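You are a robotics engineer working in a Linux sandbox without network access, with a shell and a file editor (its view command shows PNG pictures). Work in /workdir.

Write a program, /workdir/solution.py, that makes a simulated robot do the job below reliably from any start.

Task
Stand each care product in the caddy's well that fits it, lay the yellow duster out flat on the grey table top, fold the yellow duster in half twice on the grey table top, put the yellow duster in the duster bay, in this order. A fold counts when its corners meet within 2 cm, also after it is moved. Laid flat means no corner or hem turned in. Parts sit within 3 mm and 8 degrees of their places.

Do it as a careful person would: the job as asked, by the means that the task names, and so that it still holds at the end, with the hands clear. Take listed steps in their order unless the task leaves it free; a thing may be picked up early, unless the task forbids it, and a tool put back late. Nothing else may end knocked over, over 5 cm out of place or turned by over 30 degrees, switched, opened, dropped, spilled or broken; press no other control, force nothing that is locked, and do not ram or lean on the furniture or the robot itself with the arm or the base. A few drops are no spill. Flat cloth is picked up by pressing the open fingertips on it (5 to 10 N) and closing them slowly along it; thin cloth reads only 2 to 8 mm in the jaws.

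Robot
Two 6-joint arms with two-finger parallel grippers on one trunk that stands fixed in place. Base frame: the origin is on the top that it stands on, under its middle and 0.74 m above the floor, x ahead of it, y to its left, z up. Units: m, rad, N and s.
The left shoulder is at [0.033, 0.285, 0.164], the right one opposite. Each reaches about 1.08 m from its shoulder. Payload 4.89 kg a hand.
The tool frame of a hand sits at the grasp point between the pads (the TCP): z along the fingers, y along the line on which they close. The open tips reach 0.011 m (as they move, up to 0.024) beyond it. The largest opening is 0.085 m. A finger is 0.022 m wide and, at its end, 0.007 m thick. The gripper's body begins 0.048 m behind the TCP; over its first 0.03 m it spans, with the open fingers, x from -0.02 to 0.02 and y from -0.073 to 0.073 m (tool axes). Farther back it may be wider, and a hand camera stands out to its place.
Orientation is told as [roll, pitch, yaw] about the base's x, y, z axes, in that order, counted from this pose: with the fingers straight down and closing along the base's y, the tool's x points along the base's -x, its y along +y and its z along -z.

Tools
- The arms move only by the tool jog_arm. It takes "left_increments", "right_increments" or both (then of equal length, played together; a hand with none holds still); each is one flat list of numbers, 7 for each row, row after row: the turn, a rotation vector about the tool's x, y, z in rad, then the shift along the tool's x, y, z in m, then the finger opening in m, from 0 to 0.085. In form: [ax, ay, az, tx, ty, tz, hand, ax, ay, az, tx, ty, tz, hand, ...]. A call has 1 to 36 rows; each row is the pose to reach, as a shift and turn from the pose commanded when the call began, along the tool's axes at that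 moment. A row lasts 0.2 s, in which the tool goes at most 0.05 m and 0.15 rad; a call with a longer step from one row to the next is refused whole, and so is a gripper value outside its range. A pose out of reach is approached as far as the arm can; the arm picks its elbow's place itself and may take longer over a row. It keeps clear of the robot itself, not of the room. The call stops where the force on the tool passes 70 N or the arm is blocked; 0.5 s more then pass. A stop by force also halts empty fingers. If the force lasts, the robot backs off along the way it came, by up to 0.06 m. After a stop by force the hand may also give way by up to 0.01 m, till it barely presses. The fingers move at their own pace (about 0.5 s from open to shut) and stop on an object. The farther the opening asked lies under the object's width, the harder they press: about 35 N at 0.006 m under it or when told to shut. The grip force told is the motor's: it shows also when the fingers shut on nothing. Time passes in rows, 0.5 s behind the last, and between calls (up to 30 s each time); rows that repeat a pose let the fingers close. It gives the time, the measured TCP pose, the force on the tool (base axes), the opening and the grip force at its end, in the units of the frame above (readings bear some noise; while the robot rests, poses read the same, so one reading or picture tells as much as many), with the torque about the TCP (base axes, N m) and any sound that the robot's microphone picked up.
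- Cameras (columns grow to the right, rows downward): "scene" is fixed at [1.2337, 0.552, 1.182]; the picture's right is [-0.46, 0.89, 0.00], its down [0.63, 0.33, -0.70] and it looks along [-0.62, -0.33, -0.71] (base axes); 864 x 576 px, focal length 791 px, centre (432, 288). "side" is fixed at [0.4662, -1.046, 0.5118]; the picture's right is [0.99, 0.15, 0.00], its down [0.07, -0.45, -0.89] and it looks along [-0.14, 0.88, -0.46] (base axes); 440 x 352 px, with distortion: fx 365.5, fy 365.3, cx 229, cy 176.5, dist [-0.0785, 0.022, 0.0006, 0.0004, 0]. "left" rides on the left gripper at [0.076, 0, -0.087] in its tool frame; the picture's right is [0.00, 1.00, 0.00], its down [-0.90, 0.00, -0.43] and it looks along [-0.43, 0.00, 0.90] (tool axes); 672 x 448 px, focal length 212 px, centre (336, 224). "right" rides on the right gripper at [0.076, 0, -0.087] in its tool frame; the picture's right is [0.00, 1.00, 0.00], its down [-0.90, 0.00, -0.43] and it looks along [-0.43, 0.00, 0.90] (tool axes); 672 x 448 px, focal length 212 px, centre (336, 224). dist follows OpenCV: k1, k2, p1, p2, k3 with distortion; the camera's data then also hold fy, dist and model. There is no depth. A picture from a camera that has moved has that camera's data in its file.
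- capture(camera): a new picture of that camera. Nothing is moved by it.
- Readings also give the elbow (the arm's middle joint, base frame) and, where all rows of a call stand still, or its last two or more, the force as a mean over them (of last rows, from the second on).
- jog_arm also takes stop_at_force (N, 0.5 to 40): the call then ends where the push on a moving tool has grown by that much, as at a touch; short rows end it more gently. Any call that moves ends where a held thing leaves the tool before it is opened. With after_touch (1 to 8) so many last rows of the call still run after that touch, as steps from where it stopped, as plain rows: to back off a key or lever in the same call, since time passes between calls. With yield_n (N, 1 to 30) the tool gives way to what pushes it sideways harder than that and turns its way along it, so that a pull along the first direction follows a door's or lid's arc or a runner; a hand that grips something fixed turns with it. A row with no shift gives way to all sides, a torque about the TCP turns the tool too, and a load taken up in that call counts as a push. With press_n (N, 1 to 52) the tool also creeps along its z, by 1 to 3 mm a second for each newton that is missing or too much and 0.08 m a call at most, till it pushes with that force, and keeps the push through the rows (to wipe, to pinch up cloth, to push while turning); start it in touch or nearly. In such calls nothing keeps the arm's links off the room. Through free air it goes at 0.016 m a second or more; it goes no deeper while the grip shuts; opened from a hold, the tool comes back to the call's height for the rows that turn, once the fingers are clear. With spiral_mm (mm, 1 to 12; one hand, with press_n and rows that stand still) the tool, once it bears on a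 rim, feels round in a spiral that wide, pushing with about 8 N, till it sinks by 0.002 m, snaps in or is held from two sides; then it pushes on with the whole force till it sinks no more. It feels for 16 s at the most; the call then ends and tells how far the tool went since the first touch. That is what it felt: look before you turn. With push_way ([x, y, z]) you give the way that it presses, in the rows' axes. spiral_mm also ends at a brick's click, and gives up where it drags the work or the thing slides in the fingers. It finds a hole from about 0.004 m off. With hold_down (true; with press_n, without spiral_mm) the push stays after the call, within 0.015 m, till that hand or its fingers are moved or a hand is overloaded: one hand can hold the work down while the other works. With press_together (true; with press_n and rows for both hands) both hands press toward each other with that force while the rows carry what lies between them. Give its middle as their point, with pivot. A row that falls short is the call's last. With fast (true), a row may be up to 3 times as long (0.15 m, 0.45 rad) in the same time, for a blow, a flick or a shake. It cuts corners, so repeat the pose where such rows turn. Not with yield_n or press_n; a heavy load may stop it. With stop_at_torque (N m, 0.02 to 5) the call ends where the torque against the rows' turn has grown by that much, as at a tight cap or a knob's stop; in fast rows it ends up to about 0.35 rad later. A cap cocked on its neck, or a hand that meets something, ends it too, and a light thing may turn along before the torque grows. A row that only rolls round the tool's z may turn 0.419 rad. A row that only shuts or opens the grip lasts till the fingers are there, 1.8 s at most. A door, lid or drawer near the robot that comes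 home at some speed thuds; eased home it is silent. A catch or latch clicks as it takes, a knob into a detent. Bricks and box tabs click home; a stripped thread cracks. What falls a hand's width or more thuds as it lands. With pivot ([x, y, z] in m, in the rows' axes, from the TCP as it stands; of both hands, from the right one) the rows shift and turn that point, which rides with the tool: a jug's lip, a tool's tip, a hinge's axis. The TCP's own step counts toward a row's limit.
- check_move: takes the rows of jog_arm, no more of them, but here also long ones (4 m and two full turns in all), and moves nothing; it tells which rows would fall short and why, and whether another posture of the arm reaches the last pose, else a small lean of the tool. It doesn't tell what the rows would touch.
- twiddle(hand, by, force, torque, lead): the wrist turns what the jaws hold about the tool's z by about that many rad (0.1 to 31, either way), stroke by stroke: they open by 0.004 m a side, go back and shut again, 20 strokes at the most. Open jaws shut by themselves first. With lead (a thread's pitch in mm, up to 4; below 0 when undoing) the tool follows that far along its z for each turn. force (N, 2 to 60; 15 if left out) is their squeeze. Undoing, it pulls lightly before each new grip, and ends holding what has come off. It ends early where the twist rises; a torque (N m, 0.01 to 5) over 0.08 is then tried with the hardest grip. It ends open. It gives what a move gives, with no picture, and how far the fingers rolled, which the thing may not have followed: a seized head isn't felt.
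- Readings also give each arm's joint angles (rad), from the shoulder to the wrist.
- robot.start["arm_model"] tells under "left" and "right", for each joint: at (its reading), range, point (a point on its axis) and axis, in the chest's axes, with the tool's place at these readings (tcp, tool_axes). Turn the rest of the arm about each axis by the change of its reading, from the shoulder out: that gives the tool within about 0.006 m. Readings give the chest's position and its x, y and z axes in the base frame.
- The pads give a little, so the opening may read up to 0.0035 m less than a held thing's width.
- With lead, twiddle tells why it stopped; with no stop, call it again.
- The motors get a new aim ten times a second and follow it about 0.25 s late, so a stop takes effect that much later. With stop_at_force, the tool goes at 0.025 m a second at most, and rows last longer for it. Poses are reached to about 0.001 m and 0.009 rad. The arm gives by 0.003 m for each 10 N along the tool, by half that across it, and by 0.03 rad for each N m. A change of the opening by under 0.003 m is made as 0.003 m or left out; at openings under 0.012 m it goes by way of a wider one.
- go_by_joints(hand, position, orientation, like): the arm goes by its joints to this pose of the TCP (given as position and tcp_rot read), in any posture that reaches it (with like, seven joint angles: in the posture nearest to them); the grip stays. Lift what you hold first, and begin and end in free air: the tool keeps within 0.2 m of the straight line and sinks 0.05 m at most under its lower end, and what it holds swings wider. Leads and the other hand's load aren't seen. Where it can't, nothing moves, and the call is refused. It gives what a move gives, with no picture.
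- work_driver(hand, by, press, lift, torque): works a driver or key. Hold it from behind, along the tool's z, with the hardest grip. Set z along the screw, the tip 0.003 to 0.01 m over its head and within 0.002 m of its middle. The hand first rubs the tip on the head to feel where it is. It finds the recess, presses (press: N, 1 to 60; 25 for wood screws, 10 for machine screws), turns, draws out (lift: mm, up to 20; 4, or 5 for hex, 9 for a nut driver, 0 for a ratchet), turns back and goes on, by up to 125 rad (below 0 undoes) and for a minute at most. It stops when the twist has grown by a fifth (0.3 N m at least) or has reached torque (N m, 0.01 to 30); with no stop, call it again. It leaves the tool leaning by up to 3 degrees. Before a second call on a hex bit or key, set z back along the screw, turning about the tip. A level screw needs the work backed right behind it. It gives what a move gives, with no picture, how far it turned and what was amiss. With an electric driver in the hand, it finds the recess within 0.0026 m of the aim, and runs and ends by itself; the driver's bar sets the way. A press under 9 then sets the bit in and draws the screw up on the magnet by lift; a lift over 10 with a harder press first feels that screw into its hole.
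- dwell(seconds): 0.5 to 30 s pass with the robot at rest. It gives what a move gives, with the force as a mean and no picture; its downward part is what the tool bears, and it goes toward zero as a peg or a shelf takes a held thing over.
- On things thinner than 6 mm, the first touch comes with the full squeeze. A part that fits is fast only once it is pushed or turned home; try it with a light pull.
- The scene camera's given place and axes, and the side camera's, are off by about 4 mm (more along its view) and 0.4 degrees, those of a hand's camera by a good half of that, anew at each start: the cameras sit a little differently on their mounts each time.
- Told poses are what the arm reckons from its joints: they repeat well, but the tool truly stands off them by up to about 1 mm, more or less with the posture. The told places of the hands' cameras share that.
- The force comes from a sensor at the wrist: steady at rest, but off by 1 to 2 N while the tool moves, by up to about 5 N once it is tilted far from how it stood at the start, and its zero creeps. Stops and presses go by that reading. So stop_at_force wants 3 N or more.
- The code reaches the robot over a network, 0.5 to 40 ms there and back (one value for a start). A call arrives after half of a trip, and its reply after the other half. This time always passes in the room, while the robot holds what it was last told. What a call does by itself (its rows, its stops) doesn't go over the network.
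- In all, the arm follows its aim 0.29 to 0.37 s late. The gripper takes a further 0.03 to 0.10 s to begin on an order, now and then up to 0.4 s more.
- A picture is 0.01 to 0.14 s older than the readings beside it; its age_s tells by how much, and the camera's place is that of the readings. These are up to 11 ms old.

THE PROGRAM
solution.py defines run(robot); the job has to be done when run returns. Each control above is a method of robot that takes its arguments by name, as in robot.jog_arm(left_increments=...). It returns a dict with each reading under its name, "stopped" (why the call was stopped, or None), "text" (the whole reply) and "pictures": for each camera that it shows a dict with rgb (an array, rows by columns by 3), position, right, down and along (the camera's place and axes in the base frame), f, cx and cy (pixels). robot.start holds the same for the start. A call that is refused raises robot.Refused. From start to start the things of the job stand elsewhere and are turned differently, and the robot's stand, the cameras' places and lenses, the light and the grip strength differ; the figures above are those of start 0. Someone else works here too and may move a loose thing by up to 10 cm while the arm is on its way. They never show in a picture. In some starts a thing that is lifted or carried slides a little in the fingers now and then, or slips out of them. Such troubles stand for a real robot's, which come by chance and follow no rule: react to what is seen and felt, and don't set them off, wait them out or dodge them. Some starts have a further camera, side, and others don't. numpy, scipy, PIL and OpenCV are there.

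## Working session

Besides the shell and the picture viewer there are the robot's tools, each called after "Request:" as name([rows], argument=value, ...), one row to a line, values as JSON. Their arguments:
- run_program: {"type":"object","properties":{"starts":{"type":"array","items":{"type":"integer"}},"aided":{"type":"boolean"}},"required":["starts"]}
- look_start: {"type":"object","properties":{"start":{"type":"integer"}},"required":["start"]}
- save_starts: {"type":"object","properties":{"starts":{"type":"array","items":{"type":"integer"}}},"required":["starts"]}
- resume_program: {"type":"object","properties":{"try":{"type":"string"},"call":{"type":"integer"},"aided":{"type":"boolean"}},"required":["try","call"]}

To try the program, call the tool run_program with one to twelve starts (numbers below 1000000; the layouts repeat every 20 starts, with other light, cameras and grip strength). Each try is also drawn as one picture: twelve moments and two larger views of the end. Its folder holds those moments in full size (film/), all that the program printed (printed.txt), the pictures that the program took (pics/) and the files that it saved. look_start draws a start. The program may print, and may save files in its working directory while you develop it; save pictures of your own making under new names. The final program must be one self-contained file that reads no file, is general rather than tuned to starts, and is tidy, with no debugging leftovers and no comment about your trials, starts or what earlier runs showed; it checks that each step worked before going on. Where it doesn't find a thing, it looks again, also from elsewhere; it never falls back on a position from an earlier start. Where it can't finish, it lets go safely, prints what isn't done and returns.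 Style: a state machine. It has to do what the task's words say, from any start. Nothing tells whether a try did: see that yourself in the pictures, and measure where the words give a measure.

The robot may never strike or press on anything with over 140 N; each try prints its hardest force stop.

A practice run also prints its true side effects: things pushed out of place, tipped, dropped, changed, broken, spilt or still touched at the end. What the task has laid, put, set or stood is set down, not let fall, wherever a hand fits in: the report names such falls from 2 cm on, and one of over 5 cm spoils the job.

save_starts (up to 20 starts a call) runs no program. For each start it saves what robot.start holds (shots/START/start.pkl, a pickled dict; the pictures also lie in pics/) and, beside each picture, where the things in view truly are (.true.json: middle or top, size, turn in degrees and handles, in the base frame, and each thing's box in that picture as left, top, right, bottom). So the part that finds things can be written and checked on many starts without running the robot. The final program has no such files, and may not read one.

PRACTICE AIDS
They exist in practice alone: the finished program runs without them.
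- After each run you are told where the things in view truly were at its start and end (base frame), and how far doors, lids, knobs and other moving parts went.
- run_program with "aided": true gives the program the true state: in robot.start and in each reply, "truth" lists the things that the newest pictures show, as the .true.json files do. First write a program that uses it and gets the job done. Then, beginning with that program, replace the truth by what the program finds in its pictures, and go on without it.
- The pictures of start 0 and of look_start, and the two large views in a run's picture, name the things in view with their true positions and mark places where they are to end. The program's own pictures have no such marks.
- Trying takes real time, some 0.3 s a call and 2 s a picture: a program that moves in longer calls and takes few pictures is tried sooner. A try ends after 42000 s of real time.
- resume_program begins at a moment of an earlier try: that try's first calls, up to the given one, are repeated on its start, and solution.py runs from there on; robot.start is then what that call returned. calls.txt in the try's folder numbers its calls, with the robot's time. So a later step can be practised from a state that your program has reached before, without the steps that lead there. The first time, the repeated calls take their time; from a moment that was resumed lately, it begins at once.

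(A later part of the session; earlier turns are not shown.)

```bash
cd /workdir; cat src/00_head.py src/44_outline.py src/60_scene.py src/90_job.py
```

```text
"""Stand seven care products in their wells, then spread, fold and stow a duster.

The job is a state machine (class Job, at the end). Below it lie a model of the
two arms, a motion layer, and the picture analysis for caddy, products and cloth.

A pose is the array [x, y, z, yaw, pitch, roll] of a hand's grasp point in the
base frame. Its yaw is not wrapped: it stays within half a turn of the arm's
heading, so that a straight line between two poses never winds up the wrist.
"""
import itertools
import math
import time
from collections import Counter, deque
from dataclasses import dataclass, replace
from enum import Enum, auto
from functools import cached_property

import cv2
import numpy as np
from scipy import ndimage
from scipy.spatial.transform import Rotation

HANDS = ("left", "right")
OTHER = {"left": "right", "right": "left"}
UP = np.array([0.0, 0.0, 1.0])
OPEN = 0.085


class Trouble(Exception):
    """A step has not worked; the state machine decides how to go on."""


def norm(v):
    return np.linalg.norm(v, axis=-1)


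def unit(v):
    v = np.asarray(v, float)
    return v / np.maximum(norm(v), 1e-9)[..., None]


def dot(a, b):
    return (a * b).sum(-1)


def wrap(angle, period=2 * math.pi):
    return (angle + period / 2) % period - period / 2


def bearing(v):
    v = np.asarray(v)
    return np.arctan2(v[..., 1], v[..., 0])


def direction(angle):
    return np.stack([np.cos(angle), np.sin(angle)], -1)


def across(v):
    """The plane vector v turned left by a right angle."""
    return np.stack([-v[..., 1], v[..., 0]], -1)


def at_height(xy, z):
    xy = np.asarray(xy, float)[..., :2]
    return np.concatenate([xy, np.broadcast_to(z, xy.shape[:-1])[..., None]], -1)


# ---------------------------------------------------------------- seeing the duster

SIDE = 0.32
MAP_CORNER, MAP_CELL, MAP_SHAPE = np.array([0.0, -0.66]), 0.0015, (440, 880)
MAP = MAP_CORNER + MAP_CELL * np.stack(np.indices(MAP_SHAPE), -1)


def disc(radius):
    size = 2 * round(radius / MAP_CELL) + 1
    return cv2.getStructuringElement(cv2.MORPH_ELLIPSE, (size, size))


@dataclass
class Corner:
    """A corner of an outline with its two edges, as directions and straight lengths."""
    place: np.ndarray
    edges: np.ndarray
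    lengths: np.ndarray

    @property
    def angle(self):
        return math.acos(np.clip(self.edges[0] @ self.edges[1], -1, 1))

    @property
    def inward(self):
        return unit(self.edges.sum(0))


class Outline:
    """The duster's outline on the table, counterclockwise in even steps."""
    STEP = 0.002

    def __init__(self, mask, unseen):
        contour = max(cv2.findContours(np.uint8(mask), cv2.RETR_EXTERNAL, cv2.CHAIN_APPROX_NONE)[0], key=len)
        cells = contour[:, 0, ::-1]
        line = ndimage.gaussian_filter1d(MAP_CORNER + MAP_CELL * cells, 1.0, axis=0, mode="wrap")
        line = np.vstack([line, line[:1]])
        way = np.concatenate([[0], np.cumsum(norm(np.diff(line, axis=0)))])
        steps = np.arange(0, way[-1], self.STEP)
        self.points = np.stack([np.interp(steps, way, line[:, k]) for k in range(2)], -1)
        if dot(across(self.points), np.roll(self.points, -1, 0)).sum() < 0:
            self.points = self.points[::-1]
        self.area = mask.sum() * MAP_CELL ** 2
        self.middle = MAP[mask].mean(0)
        self.cut = cv2.dilate(np.uint8(unseen), disc(0.004))[tuple(cells.T)].mean()
        self.corners = self.find_corners()

    def run(self, index, first, last):
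        """The points from first to last (m) along the outline, counted from one of them."""
        steps = np.arange(round(abs(first) / self.STEP), round(abs(last) / self.STEP) + 1)
        return self.points[(index + int(np.sign(last)) * steps) % len(self.points)]

    def edge(self, index, way):
        """The straight edge that leaves a point: a point on it, its direction and its length."""
        near = self.run(index, 0.008, way * 0.04)
        heading = unit(near[-4:].mean(0) - near[:4].mean(0))
        points = self.run(index, 0.0, way * 1.6 * SIDE)
        chords = unit(points[5:] - points[0])
        bulge = np.tril(np.abs(across(chords) @ (points[5:] - points[0]).T)).max(1)
        bent = np.flatnonzero(bulge > 0.004 + 0.035 * norm(points[5:] - points[0]))
        end = points[5:][bent[0] - 1 if len(bent) else -1]
        return near.mean(0), heading, norm(end - points[0])

    def find_corners(self):
        reach = round(0.016 / self.STEP)
        ahead, behind = (np.roll(self.points, k, 0) - self.points for k in (-reach, reach))
        bend = wrap(bearing(ahead) - bearing(-behind))
        peaks = (bend == ndimage.maximum_filter1d(bend, 2 * reach + 1, mode="wrap")) & (bend > 0.5)
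        corners = []
        for index in np.flatnonzero(peaks):
            (a, u, m), (b, v, n) = self.edge(index, 1), self.edge(index, -1)
            place = self.points[index]
            if abs(across(u) @ v) > 0.5:
                crossing = a + u * (across(b - a) @ v) / (across(u) @ v)
                place = crossing if norm(crossing - place) < 0.006 else place
            corners.append(Corner(place, np.array([u, v]), np.array([m, n])))
        return corners

    def distance(self, points):
        """How far points lie outside the outline."""
        contour = np.float32(self.points)
        return np.array([-cv2.pointPolygonTest(contour, (float(x), float(y)), True) for x, y in points])

    def inward(self, point):
        """The direction from a point of the outline into the cloth."""
        around = direction(np.arange(36) * math.pi / 18)
        return unit(around[self.distance(point + 0.04 * around) < 0].sum(0) + 0.01 * (self.middle - point))

    @cached_property
    def frame(self):
        """The corners, counterclockwise, between the four straight lines that follow the outline best."""
        corners = cv2.boxPoints(cv2.minAreaRect(np.float32(self.points))).astype(float)
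        if across(corners[1] - corners[0]) @ (corners[2] - corners[1]) < 0:
            corners = corners[::-1]
        normals, offsets = [], []
        for a, b in zip(corners, np.roll(corners, -1, 0)):
            along, inside = np.array([unit(b - a), across(unit(b - a))]) @ (self.points - (a + b) / 2).T
            near = (np.abs(along) < 0.4 * norm(b - a)) & (inside < 0.04)
            slope, offset = np.polyfit(along[near], inside[near], 1) if near.sum() > 20 else (0.0, 0.0)
            normals.append(across(unit(b - a)) - np.clip(slope, -0.3, 0.3) * unit(b - a))
            offsets.append(normals[-1] @ (a + b) / 2 + offset)
        return np.array([np.linalg.solve([normals[i - 1], normals[i]], [offsets[i - 1], offsets[i]]) for i in range(4)])

    @property
    def sides(self):
        return norm(np.roll(self.frame, -1, 0) - self.frame)

    def side_towards(self, way):
        """Both ends of the frame's side that faces this way, and the direction from it into the cloth."""
        ends = np.stack([self.frame, np.roll(self.frame, -1, 0)], 1)
        inwards = across(unit(ends[:, 1] - ends[:, 0]))
        side = np.argmin(inwards @ way)
        return ends[side], inwards[side]

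    @property
    def dent(self):
        """How far the cloth falls short of its frame, as it does at a turned-in corner."""
        return self.distance(np.linspace(self.frame, np.roll(self.frame, -1, 0), 20).reshape(-1, 2)).max()


class TableMap:
    """Finds the duster from above, and remembers the yellow paint marks that it must ignore."""

    def __init__(self):
        self.marks = np.zeros(MAP_SHAPE, bool)

    @staticmethod
    def yellow(picture, caddy, points):
        """Which of these points look like the duster, and which are in view."""
        over_caddy = caddy.footprint(points) < 0.015
        pixels = picture.project(at_height(points, np.where(over_caddy, BAY_FLOOR + 0.004, 0.002)))
        colour = sampled(picture.colour, pixels)
        seen = picture.sees(pixels) & (norm(points - caddy.to_base((-0.02, 0, 0))[:2]) > 0.07)
        return seen & (yellowness(colour) > np.where(over_caddy, 0.38, 0.29)) & (colour[..., 0] > 0.3), seen

    def outline(self, picture, caddy):
        yellow, seen = self.yellow(picture, caddy, MAP)
        yellow = cv2.morphologyEx(np.uint8(yellow), cv2.MORPH_OPEN, disc(0.0015)) > 0
        labels, count = ndimage.label(yellow & ~self.marks)
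        sizes = np.bincount(labels.ravel())[1:]
        if not count or sizes.max() * MAP_CELL ** 2 < 0.008:
            return None
        cloth = ndimage.binary_fill_holes(labels == 1 + sizes.argmax())
        apart = seen & (cv2.dilate(np.uint8(cloth), disc(0.02)) == 0) & (caddy.footprint(MAP) > 0.015)
        self.marks[apart] = cv2.dilate(np.uint8(yellow & apart), disc(0.003))[apart] > 0
        cloth |= yellow & self.marks & (cv2.morphologyEx(np.uint8(cloth), cv2.MORPH_CLOSE, disc(0.12)) > 0)
        return Outline(cloth, ~seen)


# ---------------------------------------------------------------- what is known of the table

SURE, DOUBTFUL, GONE = 0.32, 0.22, 0.12
CALM = 0.25


class Scene:
    """Takes the pictures and keeps track of table, caddy and products."""

    def __init__(self, hands):
        self.hands = hands
        self.mounts = {hand: np.zeros(6) for hand in HANDS}
        self.recent = deque(maxlen=8)
        self.table = self.caddy = None
        self.loose, self.last_seen = {}, {}
        self.seated, self.given_up, self.mistaken = [], [], []

    def products(self, without=None):
        seats = [self.caddy.seat(kind) for kind in self.seated]
        return [product for product in seats + list(self.loose.values()) if product.kind != without]

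    def things(self, without=None):
        return [self.caddy] + self.products(without) if self.caddy else []

    @property
    def missing(self):
        return [kind for kind in KINDS if kind not in (*self.loose, *self.seated, *self.given_up)]

    def note(self, product):
        kind = product.kind
        self.forget(kind)
        self.last_seen[kind] = product.middle
        if product.upright and norm(product.origin - self.caddy.seat(kind).origin) < 0.0045:
            self.seated.append(kind)
        else:
            self.loose[kind] = product

    def forget(self, kind):
        self.loose.pop(kind, None)
        self.seated = [other for other in self.seated if other != kind]

    def see(self, hand):
        """A picture from a hand's camera, once the arm has come to rest."""
        hands = self.hands
        time.sleep(CALM)
        shot = hands.call("capture", camera=hand)["pictures"][hand]
        arms = [hands.arm[arm].body(hands.pose(arm), np.clip(hands.width(arm), 0, OPEN)) for arm in HANDS]
        self.recent.append(Picture(shot, joined(*map(whole, arms)), self.mounts[hand]))
        return self.recent[-1]

    def look_at(self, target, distance, choice=0):
        """Look down on a point with whichever hand can; choice picks another side to look from."""
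        hands, things = self.hands, self.things()
        for hand in sorted(HANDS, key=lambda hand: abs(target[1] - 0.08 - hands.arm[hand].foot[1])):
            poses = view_poses(hands, hand, target, distance, things)
            if choice:
                poses = poses[np.abs(poses[:, 4]) > 0.1]
            if len(poses):
                hands.arrange({hand: poses[3 * choice % len(poses)]}, things)
                return self.see(hand)
        raise Trouble("no pose to look from")

    def measure_front(self):
        """Find the table's front edge exactly in the last picture, as the place where its grey ends."""
        picture, xs = self.recent[-1], self.table[1, 0] + np.arange(-0.015, 0.015, 0.0005)
        pixels = picture.project(spread_out(xs, np.arange(-0.25, 0.15, 0.004)).reshape(-1, len(xs), 3))
        colours = sampled(picture.colour, pixels)[picture.sees(pixels).all(1)]
        if len(colours) > 20:
            tints = np.median(colours[..., ::2] / colours[..., 1:2], 0)
            off = norm(tints - tints[:10].mean(0))
            self.table[1, 0] = xs[np.argmax(off > 0.5 * np.median(off[-16:]))]

    def calibrate(self, hand):
        """Look at the caddy from several sides, which tells how the hand's camera is mounted."""
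        hands, things = self.hands, self.things()
        poses = view_poses(hands, hand, self.caddy.to_base(BLOCK_TOP * UP), 0.19, things)
        pictures = []
        while len(poses) and len(pictures) < 3:
            pose, poses = poses[0], poses[np.abs(wrap(poses[:, 3] - poses[0, 3])) > 1.2]
            poses = poses[np.argsort(np.abs(poses[:, 4]) + 0.2 * np.abs(poses[:, 3] - pose[3]))]
            try:
                hands.arrange({hand: pose}, things, lowest=0.09)
            except Trouble:
                continue
            pictures.append(self.see(hand))
        if len(pictures) > 1:
            caddy, mount, met = calibrate(pictures, self.caddy)
            if met > 0.65:
                self.caddy, self.mounts[hand] = caddy, mount

    def refit_caddy(self, picture, held=()):
        """Fit the caddy to a picture, and search for it if it has been moved; tells whether it showed."""
        caddy, met = fit_caddy([picture], self.caddy, self.products() + list(held))
        if met < 0.55:
            caddy, met = find_caddy([picture], held)
            caddy, met = fit_caddy([picture], caddy, [*map(caddy.seat, self.seated), *held])
        if met >= 0.55:
            self.caddy = caddy
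        return met >= 0.55

    def places(self, pictures):
        """Points of the table and the caddy that a product could rest on, as far as they are in view."""
        places = spread_out(*(np.arange(low + 0.01, high, 0.005) for low, high in self.table.T))
        places = places[np.any([picture.sees(picture.project(places)) & (norm(places - picture.place) < 0.6)
                                for picture in pictures], 0)]
        on_block = self.caddy.distance(at_height(places, 0.02)) < 0
        places[:, 2] = np.where(on_block, BLOCK_TOP, np.where(self.caddy.footprint(places) < 0, BAY_FLOOR, 0))
        return places

    def find(self, pictures, tilt=0.0, rise=0.0, slack=0.0):
        """Look in these pictures for the missing products, resting with this tilt."""
        if not self.missing:
            return
        places, found = self.places(pictures) + rise * UP, []
        wells = np.array([self.caddy.seat(kind).origin for kind in KINDS])
        for kind in self.missing:
            for score, product in sightings(pictures, kind, np.vstack([places, wells]), tilt, self.products(), slack):
                mistakes = sum(old.kind == kind and norm(old.middle - product.middle) < 0.02 for old in self.mistaken)
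                found.append((score - 0.06 * mistakes, product))
        for score, product in sorted(found, key=lambda pair: -pair[0]):
            vacant = all(other.distance(product.middle) > 0.004 for other in self.products())
            if score > SURE + 0.04 * slack and vacant and product.kind in self.missing:
                self.note(product)

    def review(self, picture):
        """Check the products that a picture shows plainly, and forget those that are no longer there."""
        for product in self.products():
            others = self.products(product.kind)
            if product.upright and in_plain_view(picture, product, others):
                score, fitted = rated([picture], product, others)
                if score < (GONE if product.kind in self.seated else DOUBTFUL):
                    self.forget(product.kind)
                elif product.kind in self.loose and norm(fitted.origin - product.origin) > 0.005:
                    self.note(fitted)

    def bare(self, spot, radius):
        """Whether the newest picture of a spot on the table shows no cloth there."""
        points = spot + at_height(radius * np.array([0.5, 1.0])[:, None, None] * direction(np.arange(12) * math.pi / 6), 0.0)
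        for picture in reversed(self.recent):
            pixels = picture.project(points)
            if picture.sees(pixels).all():
                return (yellowness(sampled(picture.colour, pixels)) < 0.25).all()
        return False

    def free_spots(self, product, lying=False):
        """Places on the table to put a product for a while, the handiest first."""
        radius = product.kind.height / 2 if lying else product.kind.radius
        spots = spread_out(np.arange(0.24, self.table[1, 0] - 0.08, 0.04), np.arange(-0.42, 0.2, 0.04))
        room = room_gap((spots[:, None] + 0.02 * UP, np.array([radius])), self.things(product.kind))
        costs = (norm(spots[:, :2] - (0.36, -0.12)) + 0.5 * norm(spots[:, :2] - product.middle[:2])
                 + 5 * np.maximum(0.08 - room, 0))
        if product.upright and product.origin[2] < 0.003:
            costs[norm(spots - product.origin) < 0.06] = np.inf
        order = [i for i in np.argsort(costs) if room[i] > 0.03 and np.isfinite(costs[i])]
        bare = (spots[i] for i in order if self.bare(spots[i], radius + 0.015))
        return [Product(product.kind, spot) for spot in itertools.islice(bare, 8)]


# ---------------------------------------------------------------- the job


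class State(Enum):
    SURVEY = auto()
    SEARCH = auto()
    CHOOSE = auto()
    PICK = auto()
    CARRY = auto()
    INSERT = auto()
    SET_DOWN = auto()
    CHECK_WELLS = auto()
    RECOVER_PRODUCT = auto()
    INSPECT = auto()
    HANG = auto()
    OPEN_OUT = auto()
    SPREAD = auto()
    SMOOTH = auto()
    FOLD = auto()
    FOLD_OVER = auto()
    STOW = auto()
    RECOVER_DUSTER = auto()
    FINISH = auto()


class Job:
    """Runs the states; each one checks its own step and names the next."""

    VISITS = {State.SURVEY: 3, State.INSPECT: 70, State.RECOVER_PRODUCT: 25, State.RECOVER_DUSTER: 20}

    def __init__(self, robot):
        self.hands = Hands(robot)
        self.scene = Scene(self.hands)
        products = self.products = ProductSteps(self.hands, self.scene)
        duster = self.duster = DusterSteps(self.hands, self.scene)
        self.product_steps = {
            State.SURVEY: products.survey, State.SEARCH: products.search, State.CHOOSE: products.choose,
            State.PICK: products.pick, State.CARRY: products.carry, State.INSERT: products.insert,
            State.SET_DOWN: products.set_down, State.CHECK_WELLS: products.check_wells,
            State.RECOVER_PRODUCT: products.recover}
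        self.duster_steps = {
            State.INSPECT: duster.inspect, State.HANG: duster.hang, State.OPEN_OUT: duster.open_out,
            State.SPREAD: duster.spread, State.SMOOTH: duster.smooth, State.FOLD: duster.fold,
            State.FOLD_OVER: duster.fold_over, State.STOW: duster.stow, State.RECOVER_DUSTER: duster.recover}

    def step(self, state):
        try:
            return {**self.product_steps, **self.duster_steps}[state]()
        except Trouble as trouble:
            print(f"{state.name.lower()}: {trouble}")
            return State.RECOVER_PRODUCT if state in self.product_steps else State.RECOVER_DUSTER

    def run(self):
        state, visits = State.SURVEY, Counter()
        while state is not State.FINISH and visits[state] < self.VISITS.get(state, 80):
            visits[state] += 1
            state = self.step(state)
        self.finish()

    def finish(self):
        """Leave the hands empty and clear, and say what is not done."""
        hands, scene = self.hands, self.scene
        try:
            if self.products.grip:
                self.products.release_crooked(self.products.transfer.hand)
                hands.load = dict.fromkeys(HANDS)
            self.duster.recover()
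            hands.arrange({}, scene.things())
        except Trouble as trouble:
            print(f"finish: {trouble}")
        undone = [f"the {kind.name} is not in its well" for kind in KINDS if kind not in scene.seated]
        if not self.duster.stowed:
            undone.append("the duster is not " + ("in its bay" if self.duster.folds == 2 else "folded and in its bay"))
        print("Not done: " + "; ".join(undone) if undone else "Done.")


def run(robot):
    Job(robot).run()
```

```bash
cd /workdir; cat src/30_motion.py src/10_arms.py; cat exp/dev.py
```

```text
# ---------------------------------------------------------------- moving

ROWS_PER_CALL, ROW_SHIFT, ROW_TURN = 36, 0.045, 0.135
OWN_MARGIN, ARMS_MARGIN = 0.012, 0.02
GIVE_PER_NEWTON = 0.0003
PARKING = {"left": make_pose([[0.50, 0.50, 0.40]]),
           "right": make_pose([[0.50, -0.50, 0.40], [0.53, -0.42, 0.40], [0.56, -0.34, 0.40], [0.58, -0.26, 0.40]])}


def row_count(a, b, step=ROW_SHIFT):
    turn = Rotation.from_matrix(tool_axes(a).T @ tool_axes(b)).magnitude()
    turn = max(turn, norm(b[3:] - a[3:]))
    return max(1, math.ceil(norm(b[:3] - a[:3]) / step - 1e-6), math.ceil(turn / ROW_TURN))


def traced(poses, step=ROW_SHIFT):
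    """All rows along straight lines through these poses, the first included."""
    lines = [np.linspace(a, b, row_count(a, b, step) + 1)[1:] for a, b in zip(poses, poses[1:])]
    return np.concatenate([np.asarray(poses[:1], float)] + lines)


class Hands:
    """Drives the two hands and keeps track of what they were told."""

    def __init__(self, robot):
        self.robot = robot
        self.arm = {hand: Arm(robot.start, hand) for hand in HANDS}
        self.reading = dict(robot.start)
        self.aim = {hand: self.pose(hand) for hand in HANDS}
        self.opening = {hand: min(self.width(hand), OPEN) for hand in HANDS}
        self.parked = {hand: PARKING[hand][0] for hand in HANDS}
        self.load = dict.fromkeys(HANDS)
        self.out_of_reach = []

    def pose(self, hand):
        roll, pitch, yaw = self.reading[f"{hand}_tcp_rot"]
        return self.arm[hand].unwound(make_pose(self.reading[f"{hand}_position"], yaw, pitch, roll))

    def width(self, hand):
        return self.reading[f"{hand}_width"]

    def body(self, hand, pose=None):
        return self.arm[hand].body(self.aim[hand] if pose is None else pose, self.opening[hand])

    def call(self, name, **arguments):
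        try:
            reply = getattr(self.robot, name)(**arguments)
        except self.robot.Refused as refusal:
            raise Trouble(f"{name} was refused: {refusal}") from refusal
        self.reading.update(reply)
        return reply

    def increments(self, hand, poses, openings):
        axes = tool_axes(self.aim[hand])
        turns = Rotation.from_matrix(axes.T @ tool_axes(poses)).as_rotvec()
        shifts = (poses[:, :3] - self.aim[hand][:3]) @ axes
        return np.column_stack([turns, shifts, np.clip(openings, 0, OPEN)]).ravel().tolist()

    def play(self, rows, openings=None, **options):
        """Play rows of poses for one hand or both; tells why they stopped, or None."""
        count = len(next(iter(rows.values())))
        openings = {hand: np.broadcast_to((openings or {}).get(hand, self.opening[hand]), count)
                    for hand in rows}
        for first in range(0, count, ROWS_PER_CALL):
            part = slice(first, first + ROWS_PER_CALL)
            lists = {f"{hand}_increments": self.increments(hand, np.asarray(poses[part]), openings[hand][part])
                     for hand, poses in rows.items()}
            stopped = self.call("jog_arm", **lists, **options)["stopped"]
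            for hand, poses in rows.items():
                self.aim[hand], self.opening[hand] = np.array(poses[part][-1]), float(openings[hand][part][-1])
                self.follow(hand, 0.0 if stopped or "press_n" in options else 0.006)
                push = options.get("press_n", 0.0) * tool_axes(self.aim[hand]) @ options.get("push_way", UP)
                self.aim[hand][:3] += GIVE_PER_NEWTON * push
            if stopped:
                return stopped
        return None

    def follow(self, hand, tolerance):
        """Take the aim from the readings where the rows no longer tell it."""
        pose = self.pose(hand)
        if norm(pose[3:] - self.aim[hand][3:]) > 0.03:
            self.aim[hand] = pose
        elif norm(pose[:3] - self.aim[hand][:3]) >= tolerance:
            self.aim[hand][:3] = pose[:3]

    def move(self, paths, step=ROW_SHIFT, openings=None, **options):
        """Go through lists of poses, the hands in step; tells why it stopped, or None."""
        paths = {hand: [self.aim[hand], *np.reshape(path, (-1, 6))] for hand, path in paths.items()}
        rows = {hand: [] for hand in paths}
        for leg in range(1, max(map(len, paths.values()))):
            ends = {hand: (path[min(leg, len(path)) - 1], path[min(leg, len(path) - 1)])
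                    for hand, path in paths.items()}
            count = max(row_count(a, b, step) for a, b in ends.values())
            for hand, (a, b) in ends.items():
                rows[hand] += list(np.linspace(a, b, count + 1)[1:])
        return self.play(rows, openings, **options)

    def go(self, paths, step=ROW_SHIFT, openings=None):
        """A move through free air, which has to arrive."""
        stopped = self.move(paths, step, openings)
        if stopped:
            raise Trouble(stopped)
        for hand, path in paths.items():
            goal = np.reshape(path, (-1, 6))[-1]
            if norm(self.pose(hand)[:3] - goal[:3]) > 0.012 or norm(self.pose(hand)[3:] - goal[3:]) > 0.06:
                self.out_of_reach.append((hand, goal))
                raise Trouble(f"the {hand} hand fell short")

    def grip(self, openings):
        return self.play({hand: [self.aim[hand]] for hand in openings}, openings)

    def open_to(self, openings):
        if any(abs(opening - self.opening[hand]) > 0.002 for hand, opening in openings.items()):
            self.grip(openings)

    def rise(self, height):
        """Draw each hand that is lower straight up to this height."""
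        for hand in HANDS:
            if self.aim[hand][2] < height - 0.005:
                self.move({hand: moved(self.aim[hand], z=height)})

    def reachable(self, hand, poses):
        """Which poses are not like one that this hand has fallen short of."""
        fine = np.ones(poses.shape[:-1], bool)
        for goal in (goal for tried, goal in self.out_of_reach if tried == hand):
            off = poses - goal
            fine &= (norm(off[..., :3]) > 0.04) | (np.abs(off[..., 3]) > 0.45) | (norm(off[..., 4:]) > 0.12)
        return fine

    def gap(self, hand, poses, opening, things, other=None):
        """The room that each pose leaves; below zero it must not be used."""
        body = self.arm[hand].body(poses, opening)
        balls = whole(body)
        gaps = [own_gap(body) - OWN_MARGIN, room_gap(balls, things),
                ball_gap(balls, whole(self.body(OTHER[hand], other))) - ARMS_MARGIN]
        if self.load[hand] is not None:
            gaps.append(room_gap(carried(self.load[hand], poses), things))
        return np.minimum.reduce(gaps)

    def route(self, hand, goal, things, lowest=0.0):
        """The shortest of a few simple ways to a pose that keeps clear, or None."""
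        start, ways = self.aim[hand], [[goal]]
        for z in (0.0, 0.16, 0.22, 0.32, 0.42):
            z = max(z, start[2], goal[2], lowest)
            first, last = moved(start, z=z), moved(goal, z=z)
            ways.append([first, last, goal])
            for x, share in itertools.product((0.36, 0.48), (0.15, 0.5, 0.85)):
                via = first + share * (last - first)
                via[0] = max(via[0], x)
                ways += [[via, goal], [first, via, last, goal]]
        ends = self.gap(hand, np.array([start, goal]), self.opening[hand], things)
        for way in sorted(ways, key=lambda way: len(traced([start] + way))):
            poses = traced([start] + way, 0.02)
            travelled = np.minimum(norm(poses[:, :2] - start[:2]), norm(poses[:, :2] - goal[:2]))
            needed = np.minimum(0.012, min(ends[0], max(ends[1], 0.0)) - 0.001 + 0.3 * travelled)
            if poses[travelled > 0.001, 2].min(initial=1.0) >= lowest - 1e-6:
                if (self.gap(hand, poses, self.opening[hand], things) >= needed).all():
                    return way
        return None

    def travel(self, hand, goal, things, opening=None, lowest=0.0):
        goal = self.arm[hand].unwound(goal)
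        way = self.route(hand, goal, things, lowest)
        if way is None:
            self.out_of_reach.append((hand, goal))
            raise Trouble(f"no clear way for the {hand} hand")
        self.go({hand: way}, openings=None if opening is None else {hand: opening})

    def choose_parking(self, things):
        for hand, poses in PARKING.items():
            gaps = room_gap(whole(self.body(hand, poses)), things)
            self.parked[hand] = poses[np.argmax(np.minimum(gaps, 0.015))]

    def arrange(self, goals, things, openings=None, lowest=0.0):
        """Bring the hands to these poses and park a hand that has none: together if that is clear, else in turn."""
        goals = {hand: self.arm[hand].unwound(goals.get(hand, self.parked[hand])) for hand in HANDS}
        openings = {hand: (openings or {}).get(hand, OPEN) for hand in HANDS}
        count = max(row_count(self.aim[hand], goals[hand], 0.02) for hand in HANDS)
        lines = {hand: np.linspace(self.aim[hand], goals[hand], count + 1) for hand in HANDS}
        gaps = [self.gap(hand, lines[hand], max(openings[hand], self.opening[hand]), things, lines[OTHER[hand]])
                for hand in HANDS]
        if np.min(gaps) > 0.008 and min(line[:, 2].min() for line in lines.values()) >= lowest:
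            self.go(goals, openings=openings)
            return
        self.open_to({hand: min(openings[hand], self.opening[hand]) for hand in HANDS})
        waiting = [hand for hand in HANDS if norm(self.aim[hand] - goals[hand]) > 0.005]
        if len(waiting) == 2 and all(self.route(hand, goals[hand], things, lowest) is None for hand in HANDS):
            for hand in sorted(HANDS, key=lambda hand: self.route(hand, self.parked[hand], things, lowest) is None):
                self.travel(hand, self.parked[hand], things, lowest=lowest)
        waiting.sort(key=lambda hand: (self.route(hand, goals[hand], things, lowest) is None, -goals[hand][2]))
        for hand in waiting:
            self.travel(hand, goals[hand], things, openings[hand], lowest)
        self.open_to(openings)


# ---------------------------------------------------------------- the arms

UPPER_ARM, FOREARM, WRIST_LINK, TOOL_LENGTH = 0.425, 0.392, 0.1, 0.242
SHOULDER_SIDE, FOREARM_SIDE, WRIST_SIDE = 0.138, 0.007, 0.134
WRIST_TURN = 2.95
FINGERS_DOWN = np.diag([-1.0, 1.0, -1.0])
MAST = [((0.0, 0.0, 0.03), (-0.02, 0.0, 0.09), 3, 0.048),
        ((-0.02, 0.0, 0.10), (-0.24, 0.0, 1.0), 24, 0.030)]


def make_pose(place, yaw=0.0, pitch=0.0, roll=0.0):
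    place = np.asarray(place, float)
    parts = np.broadcast_arrays(place[..., 0], place[..., 1], place[..., 2], yaw, pitch, roll)
    return np.stack(parts, -1)


def moved(pose, shift=(0.0, 0.0, 0.0), z=None):
    pose = np.array(pose, float)
    pose[..., :len(shift)] += shift
    if z is not None:
        pose[..., 2] = z
    return pose


def tool_axes(pose):
    pose = np.asarray(pose, float)
    turn = Rotation.from_euler("ZYX", pose.reshape(-1, 6)[:, 3:]).as_matrix()
    return (turn @ FINGERS_DOWN).reshape(pose.shape[:-1] + (3, 3))


def backed(pose, distance):
    """A pose drawn back along its fingers."""
    return moved(pose, -distance * tool_axes(pose)[:, 2])


def tip_length(opening):
    """How far the fingertips reach beyond the grasp point."""
    return math.sqrt(0.0571 ** 2 - (opening / 2 - 0.0049) ** 2) - 0.0325


def strung(links):
    """Balls (centres, radii) along links given as (start, end, count, radius)."""
    centres = [np.linspace(a, b, n, axis=-2) for a, b, n, _ in links]
    radii = [np.full(n, r) for _, _, n, r in links]
    return np.concatenate(centres, -2), np.concatenate(radii)


def joined(*balls):
    return np.concatenate([c for c, _ in balls], -2), np.concatenate([r for _, r in balls])


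def ball_gap(a, b):
    """The least distance between two sets of balls."""
    (p, r), (q, s) = a, b
    square = dot(p, p)[..., None] + dot(q, q)[..., None, :] - 2 * p @ np.swapaxes(q, -1, -2)
    return (np.sqrt(np.maximum(square, 0)) - r[:, None] - s).min((-1, -2))


def carried(balls, pose):
    """Balls given in the tool frame, with the tool at this pose."""
    return pose[..., None, :3] + balls[0] @ np.swapaxes(tool_axes(pose), -1, -2), balls[1]


def bottom(balls):
    return (balls[0][..., 2] - balls[1]).min(-1)


def finger_balls(opening):
    """Both fingers with their links, in the tool frame."""
    half, tip = opening / 2, tip_length(opening)
    knuckle = (0.055 + 0.008 * opening / OPEN, -0.063 - 0.024 * opening / OPEN)
    links = []
    for x, y in itertools.product((-1, 1), repeat=2):
        pad, joint = y * (half + 0.0035), (0.007 * x, y * (half + 0.024), tip - 0.051)
        links += [((0.007 * x, pad, tip - 0.004), (0.007 * x, pad, tip - 0.034), 4, 0.005),
                  ((0.007 * x, y * (half + 0.010), tip - 0.040), joint, 2, 0.009),
                  (joint, (0.007 * x, y * knuckle[0], knuckle[1]), 3, 0.011),
                  ((0.013 * x, y * (half + 0.008), tip - 0.046), (0.013 * x, y * 0.014, -0.075), 3, 0.008)]
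    return strung(links)


PALM = strung([((0, -0.028, -0.068), (0, 0.028, -0.068), 3, 0.021),
               ((0, 0, -0.105), (0, 0, -0.20), 4, 0.042),
               ((-0.046, -0.01, -0.092), (-0.046, 0.01, -0.092), 2, 0.022),
               ((0.055, 0, -0.108), (0.080, 0, -0.094), 2, 0.020)])


class Arm:
    """Closed-form kinematics of one arm, elbow up, for one pose or many."""

    def __init__(self, start, hand):
        self.foot = np.add(start["chest position"], start["arm_model"][hand]["point"][0])
        self.inward = -1.0 if hand == "left" else 1.0

    def heading(self, pose):
        wrist = pose[..., :3] - TOOL_LENGTH * tool_axes(pose)[..., 2] - self.foot
        side = np.arcsin(WRIST_SIDE / np.maximum(norm(wrist[..., :2]), WRIST_SIDE))
        return bearing(wrist) - self.inward * side

    def unwound(self, pose):
        pose = np.array(pose, float)
        heading = self.heading(pose)
        pose[..., 3] = heading + wrap(pose[..., 3] - heading)
        return pose

    def body(self, pose, opening):
        """The arm's parts as balls, and the slack (m) left to its reach and joints."""
        pose = np.asarray(pose, float)
        axes, heading = tool_axes(pose), self.heading(pose)
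        fingers = axes[..., 2]
        ahead = at_height(direction(heading), 0.0)
        side = self.inward * np.cross(UP, ahead)
        link = unit(np.cross(fingers, self.inward * side))
        wrist = pose[..., :3] - TOOL_LENGTH * fingers
        bend = wrist - WRIST_LINK * link
        out, high = dot(bend - self.foot, ahead), bend[..., 2] - self.foot[2]
        span = np.hypot(out, high)
        cosine = (UPPER_ARM ** 2 + span ** 2 - FOREARM ** 2) / (2 * UPPER_ARM * np.maximum(span, 1e-3))
        lean = np.arctan2(out, high) - np.arccos(np.clip(cosine, -1, 1))
        foot = np.broadcast_to(self.foot, ahead.shape)
        elbow = foot + UPPER_ARM * (np.sin(lean)[..., None] * ahead + np.cos(lean)[..., None] * UP)
        end = bend - (WRIST_SIDE - FOREARM_SIDE) * side
        slack = np.minimum.reduce([
            UPPER_ARM + FOREARM - 0.006 - span, span - 0.14, 0.2 * (lean + 1.55),
            norm((wrist - self.foot)[..., :2]) - WRIST_SIDE - 0.015,
            0.2 * (WRIST_TURN - np.abs(pose[..., 3] - heading))])
        return {
            "slack": slack,
            "fingers": carried(finger_balls(opening), pose),
            "palm": carried(PALM, pose),
            "wrist": strung([(wrist, wrist - 0.02 * fingers, 2, 0.046),
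                             (wrist, bend - 0.02 * link, 4, 0.044),
                             (bend, end - 0.02 * side, 4, 0.044)]),
            "forearm": strung([(end, elbow + FOREARM_SIDE * side, 10, 0.047)]),
            "trunk": strung([(foot - 0.15 * UP, foot - 0.11 * UP, 2, 0.076),
                             (foot - 0.06 * UP, foot + 0.02 * UP, 3, 0.064),
                             (foot, foot + 0.165 * side, 5, 0.064),
                             (foot + SHOULDER_SIDE * side, elbow + SHOULDER_SIDE * side, 11, 0.056),
                             (elbow, elbow + 0.165 * side, 4, 0.064)]),
        }


def whole(body):
    return joined(*(body[part] for part in ("fingers", "palm", "wrist", "forearm", "trunk")))


def own_gap(body):
    """The room that an arm keeps from its limits, from itself, from the mast and from the table."""
    hand = joined(body["fingers"], body["palm"])
    return np.minimum.reduce([body["slack"] + 0.02, ball_gap(joined(hand, body["wrist"]), body["trunk"]),
                              ball_gap(hand, body["forearm"]), ball_gap(whole(body), strung(MAST)),
                              bottom(body["fingers"]) + 0.04, bottom(joined(body["palm"], body["wrist"])) + 0.005])




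# ======== development wrapper
import pickle, os, re, traceback
LOGF=open('log.txt','a'); TRUTH={}; D=dict(n=0,state='start',tag='',t=0.0,calls=0)
START=int((re.findall(r'start(\d+)',os.getcwd()) or [0])[-1])
def fmt(x):
    if isinstance(x,(np.ndarray,float,np.floating)): return str(np.round(x,4).tolist())
    if isinstance(x,Product): return '%s@%s y%.2f t%.2f'%(x.kind.name,fmt(x.origin),x.yaw,x.tilt)
    if isinstance(x,Kind): return x.name
    if isinstance(x,(list,tuple)): return '['+', '.join(map(fmt,x))+']'
    return str(x)
def log(*a): LOGF.write('[%.1f c%d] '%(D['t'],D['calls'])+' '.join(map(fmt,a))+'\n'); LOGF.flush()
def print(*a): log('PRINT',*a); __import__('builtins').print(*a)
NAMES={'beeswax tin':'beeswax tin','paint pot':'touch-up paint pot','filler stick':'wax filler stick','scratch pen':'scratch pen','glue bottle':'glue bottle','oil bottle':'oak oil bottle','wax brush':'wax brush'}
_call=Hands.call
def call(H,name,**a):
    r=_call(H,name,**a); D['t']=H.reading['time']; D['calls']+=1
    for t in r.get('truth') or []: TRUTH[t['name']]=t
    if name=='capture':
        cam=a['camera']; p=dict(r['pictures'][cam]); D['n']+=1; tag=(D['state']+('_'+D['tag'] if D['tag'] else '')).replace(' ','_')
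        arms=joined(*(whole(H.arm[h].body(H.pose(h),min(max(H.width(h),0),OPEN))) for h in HANDS))
        p.update(cam=cam,tag=tag,truth=dict(TRUTH),poses={h:H.pose(h) for h in HANDS},widths={h:H.width(h) for h in HANDS},time=D['t'],arms=arms,mount=JOB.scene.mounts.get(cam),marks=None)
        p['png']=cv2.imencode('.png',p.pop('rgb')[:,:,::-1])[1]
        pickle.dump(p,open('cap_%03d_%s.pkl'%(D['n'],tag),'wb')); log('  cap',D['n'],cam,tag)
    elif name=='jog_arm':
        hs=[h for h in HANDS if h+'_increments' in a]; o={k:v for k,v in a.items() if 'increments' not in k}
        log('  jog',len(a[hs[0]+'_increments'])//7,o or '',r['stopped'] or '',*[x for h in hs for x in (h[0],H.pose(h),'w',float(H.width(h)),'F',np.round(H.reading[h+'_wrist_force'],1))])
    return r
Hands.call=call
def snap(cam,tag):
    D['tag']=tag; JOB.hands.call('capture',camera=cam); D['tag']=''
def traced_fn(owner,name,show):
    f=getattr(owner,name) if owner else globals()[name]
    def g(*a,**k):
        t=time.process_time(); r=f(*a,**k); s=show(r,*a)
        if s is not None: log(' ',name,'%.1fs'%(time.process_time()-t),*s)
        return r
    setattr(owner,name,g) if owner else globals().__setitem__(name,g)
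def truth_of(kind):
    t=TRUTH.get(NAMES[kind.name]); return t and (t['centre'],t['foot_top_z'],t['tilt'])
traced_fn(Scene,'note',lambda r,s,p:(p,'true',truth_of(p.kind)))
traced_fn(Scene,'forget',lambda r,s,k:None)
traced_fn(Scene,'find',lambda r,s,*a:(a[1:],'missing',s.missing))
traced_fn(Scene,'refit_caddy',lambda r,s,*a:(r,s.caddy.origin,s.caddy.yaw))
traced_fn(None,'calibrate',lambda r,*a:(r[0].origin,r[1]*1000,r[2]))
traced_fn(None,'find_table',lambda r,*a:(r,))
traced_fn(None,'fit_held',lambda r,*a:(r[0],r[1],'true',truth_of(r[1].kind)))
traced_fn(None,'plan_transfer',lambda r,*a:(a[1].kind,r and (r.cost,r.hand,r.lean,r.pick,r.place)))
traced_fn(ProductSteps,'locate',lambda r,s,p,*a:(p,'->',r))
traced_fn(Scene,'review',lambda r,s,*a:('missing',s.missing) if s.missing else None)
traced_fn(None,'best_plan',lambda r,*a:(r and [(h,p.place,p.inward,p.lean,q[2],q[-1]) for h,(p,q) in r.items()],))
traced_fn(Scene,'measure_front',lambda r,s:(float(s.table[1,0]),))
traced_fn(DusterSteps,'changed',lambda r,*a:(float(r),))
traced_fn(DusterSteps,'draw_taut',lambda r,s:(list(r.values()),) if len(r)>1 else None)
traced_fn(DusterSteps,'lies_flat',lambda r,*a:(r,))
def show_outline(o,*a):
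    d=TRUTH.get('yellow duster',{})
    if not o: return (None,)
    c=np.array(d.get('own_corners',np.zeros((4,3))))
    return ('area %.3f cut %.2f'%(o.area/SIDE**2,o.cut),'sides',(o.sides*1000).round(),'dent',round(o.dent*1000),'corners',[(k.place.round(3),round(math.degrees(k.angle))) for k in o.corners],'TRUE',d.get('lies_open'),d.get('top_z'),c,'pairs',(np.sort(norm(c[:,None]-c)[np.triu_indices(4,1)])*1000).round())
traced_fn(DusterSteps,'find',show_outline)
traced_fn(DusterSteps,'next_to_unfold',lambda r,s,*a:(r.name,[float(h[0]) for h in s.hems()[:3]]))
_fw=DusterSteps.folded_well
def folded_well(s,o):
    r=_fw(s,o); c=np.array(TRUTH['yellow duster']['own_corners']); d=np.sort(norm(c[:,None]-c)[np.triu_indices(4,1)]); gap=d[1] if s.folds==1 else d[-1]
    log('FOLDED?',s.folds,r,'gap',round(gap*1000),(c-c.mean(0))*1000); return gap<.03
if os.path.exists('/workdir/exp/TRUST_TRUTH'): DusterSteps.folded_well=folded_well
_step=Job.step
def step(job,state):
    D['state']=state.name.lower(); log('STATE',state.name)
    try: return _step(job,state)
    except Exception:
        log('CRASH',traceback.format_exc()); D['crashes']=D.get('crashes',0)+1
        if D['crashes']>3: return State.FINISH
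        return State.RECOVER_PRODUCT if state in job.product_steps else State.RECOVER_DUSTER
Job.step=step
def corners(): return np.array(TRUTH['yellow duster']['own_corners'])
def report(s,tag,c0=None):
    c=corners(); d=np.sort(norm(c[:,None]-c)[np.triu_indices(4,1)])
    log('RESULT',D['state'],s.folds,tag,'w',[round(s.hands.width(h)*1000,1) for h in s.plan or ()],'gap',round(1000*(d[1] if s.folds==0 else d[-1])),((c-(c.mean(0)*[1,1,0] if c0 is None else c0))*1000).round().astype(int).tolist())
_lay=DusterSteps.lay; _sweep=DusterSteps.sweep
def sweep(s):
    c0=corners(); _sweep(s)
    if D['state'] in ('fold_over','stow'):
        for h in s.plan: snap(h,'pinched')
        report(s,'pinched',c0)
def lay(s,lacking):
    if D['state'] in ('stow',): snap('scene','hanging'); report(s,'hanging')
    _lay(s,lacking)
    if D['state'] in ('fold_over','stow'):
        for h in s.plan: snap(h,'laid')
        report(s,'laid')
DusterSteps.lay=lay; DusterSteps.sweep=sweep
def run(robot):
    global JOB
    for t in robot.start.get('truth') or []: TRUTH[t['name']]=t
    JOB=Job(robot); JOB.run(); D['state']='end'; snap('scene','')
```

```bash
cd /workdir; ls runs/075_start19; tail -30 runs/075_start19/log.txt | cut -c1-420; grep -n changed runs/07[0-5]_start19/log.txt; cat raw.py | head -30
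```

```text
calls.txt
cap_001_inspect.pkl
cap_002_fold.pkl
cap_003_inspect.pkl
cap_004_inspect_half.pkl
cap_005_inspect_half.pkl
cap_006_fold_over.pkl
cap_007_recover_duster_quarter.pkl
cap_008_recover_duster_quarter.pkl
film
film.png
log.txt
pics
printed.txt
solution.py
[317.9 c2] STATE FOLD
[317.9 c2]   best_plan 0.0s [[left, [0.5524, -0.0302], [-0.0264, -0.9997], 0.0, [0.5524, -0.0302, 0.0244, -0.0264, 0.0, 0.0], [0.6075, 0.0688, 0.0281, 0.0, 0.0, -0.6]], [right, [0.2624, -0.0225], [-0.0264, -0.9997], 0.0, [0.2624, -0.0225, 0.0244, -0.0264, 0.0, 0.0], [0.3155, 0.0688, 0.0281, -0.0, 0.0, -0.6]]]
[323.1 c3]   jog 14   l [0.5526, -0.0286, 0.0941, -0.025, -0.002, 0.0] w 0.0503 F [0.2, 0.1, 0.0] r [0.2612, -0.021, 0.0957, -0.024, 0.002, 0.005] w 0.05 F [-0.3, 0.9, 0.4]
[323.1 c4]   cap 2 left fold
[323.1 c4]   changed 0.0s 0.0036
[325.7 c5]   jog 3   l [0.5524, -0.0296, 0.0234, -0.025, -0.002, 0.0] w 0.0503 F [0.1, 0.6, 0.0] r [0.2615, -0.0209, 0.0252, -0.024, 0.002, 0.005] w 0.05 F [-0.2, 0.7, 0.2]
[330.4 c6]   jog 11 {'press_n': 7.0}  l [0.5533, -0.0294, 0.0258, -0.023, 0.0, 0.001] w 0.0022 F [-2.0, 1.4, 9.2] r [0.2615, -0.0206, 0.0256, -0.03, 0.002, -0.002] w 0.0022 F [-0.1, 1.2, 3.4]
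[333.1 c7]   jog 10   l [0.6061, -0.185, 0.1975, 0.0, 0.004, 0.0] w 0.0022 F [-0.1, 0.5, -1.0] r [0.3154, -0.1862, 0.1989, -0.007, 0.007, 0.002] w 0.0022 F [-0.2, 1.2, 0.1]
[333.1 c7]   draw_taut 0.0s [[0.0, 0.0, 0.0], [0.0, 0.0, 0.0]]
[336.3 c8]   jog 12   l [0.6071, 0.0692, 0.0272, 0.0, 0.0, -0.597] w 0.0022 F [-0.4, 0.0, 0.6] r [0.3157, 0.0687, 0.0288, -0.004, 0.002, -0.593] w 0.0022 F [-0.9, 0.4, 0.8]
[338.2 c9]   jog 4   l [0.6074, 0.0691, 0.028, 0.001, 0.0, -0.6] w 0.0204 F [0.3, -1.0, 2.5] r [0.3154, 0.0679, 0.0286, -0.003, 0.005, -0.599] w 0.0204 F [-1.0, 0.3, 1.6]
[339.5 c10]   jog 3   l [0.6067, 0.114, 0.0926, 0.002, 0.0, -0.598] w 0.0204 F [-0.7, -0.4, 0.1] r [0.3161, 0.1128, 0.0947, -0.002, 0.004, -0.599] w 0.0204 F [-1.2, 0.1, 0.3]
[339.5 c10] STATE INSPECT
[342.8 c11]   jog 12   l [0.4992, 0.4992, 0.3993, 0.002, -0.002, -0.002] w 0.0851 F [-0.1, 0.1, -0.1] r [0.4788, 0.017, 0.3083, 0.0, 0.005, 0.005] w 0.0847 F [-0.1, 0.8, -0.1]
[342.8 c12]   cap 3 right inspect
[342.8 c12]   find 0.4s area 0.524 cut 0.00 sides [164.0, 325.0, 165.0, 317.0] dent 6 corners [[[0.296, -0.098], 84], [[0.626, -0.093], 82], [[0.609, 0.068], 91], [[0.296, 0.069], 87]] TRUE 0.53 0.016 [[0.299, -0.092, 0.016], [0.302, -0.082, 0.01], [0.614, -0.091, -0.011], [0.624, -0.092, -0.002]] pairs [12.0, 13.0, 313.0, 316.0, 322.0, 325.0]
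[342.8 c12] FOLDED? 1 True gap 13 [[-160.75, -2.75, 12.75], [-157.75, 7.25, 6.75], [154.25, -1.75, -14.25], [164.25, -2.75, -5.25]]
[342.8 c13]   cap 4 scene inspect_half
[342.8 c14]   cap 5 side inspect_half
[342.8 c14] STATE FOLD_OVER
[342.8 c14]   best_plan 0.0s [[right, [0.6055, -0.072], [-1.0, -0.0082], 0.3, [0.6231, -0.079, 0.0228, 1.3506, -0.1963, 0.8726], [0.3068, -0.0816, 0.036, 1.7107, -0.2693, -0.4681]], [left, [0.6055, 0.049], [-1.0, -0.0082], -0.3, [0.6229, 0.0564, 0.0228, -1.3343, -0.1963, -0.8726], [0.3069, 0.0538, 0.036, -1.6984, -0.2693, 0.4681]]]
[347.9 c15]   jog 13   l [0.6529, 0.0577, 0.0542, -1.335, -0.196, -0.871] w 0.0784 F [0.5, -2.8, -2.4] r [0.6536, -0.0801, 0.0541, 1.351, -0.196, 0.876] w 0.0781 F [-0.3, 0.8, -0.1]
[347.9 c16]   cap 6 right fold_over
[347.9 c16]   changed 0.0s 0.2424
[347.9 c16] PRINT fold_over: the duster has been moved
[347.9 c16] STATE RECOVER_DUSTER
[350.2 c17]   jog 2   l [0.6526, 0.0566, 0.1381, -1.335, -0.196, -0.871] w 0.0784 F [1.1, -2.5, -2.4]
[351.3 c18]   jog 2   r [0.6538, -0.0803, 0.139, 1.351, -0.196, 0.873] w 0.0781 F [-0.3, 0.5, 0.2]
[351.3 c19]   cap 7 scene recover_duster_quarter
[351.3 c20]   cap 8 side recover_duster_quarter
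runs/072_start19/log.txt:15:[323.1 c4]   changed 0.0s 0.0036
runs/072_start19/log.txt:46:[351.1 c21]   changed 0.0s 0.0075
runs/073_start19/log.txt:15:[323.1 c4]   changed 0.0s 0.0036
runs/074_start19/log.txt:15:[323.1 c4]   changed 0.0s 0.0036
runs/074_start19/log.txt:39:[350.4 c19]   changed 0.0s 0.198
runs/074_start19/log.txt:77:[375.4 c46]   changed 0.0s 0.0117
runs/075_start19/log.txt:15:[323.1 c4]   changed 0.0s 0.0036
runs/075_start19/log.txt:34:[347.9 c16]   changed 0.0s 0.2424
"""raw.py cols scale run_start:caps : pictures as they are; optional crop x0,y0,x1,y1 after @"""
import pickle,glob,cv2,numpy as np,sys,tools
ims=[];lab=[]
for spec in sys.argv[3:]:
    spec,*crop=spec.split('@'); run,ns=spec.split(':')
    for n in ns.split(','):
        f=glob.glob('runs/%s/cap_%03d_*.pkl'%(run.replace('_','_start'),int(n)))[0]; c=pickle.load(open(f,'rb')); g=cv2.imdecode(c['png'],1)[:,:,::-1].copy()
        if crop: a,b,x,y=map(int,crop[0].split(',')); g=g[b:y,a:x]
        k=float(sys.argv[2])/g.shape[1]; g=cv2.resize(g,None,fx=k,fy=k,interpolation=cv2.INTER_CUBIC); ims.append((255*(g/255.)**.7).astype('u1')); lab.append(run+'#'+n+' '+c['tag'])
h=max(i.shape[0] for i in ims); ims=[np.pad(i,((0,h-i.shape[0]),(0,0),(0,0))) for i in ims]
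tools.grid(ims,int(sys.argv[1]),'v/g.png',lab)
```

```bash
cd /workdir; python3 raw.py 2 672 075_19:3,6,4,5
```

```text
(no output)
```

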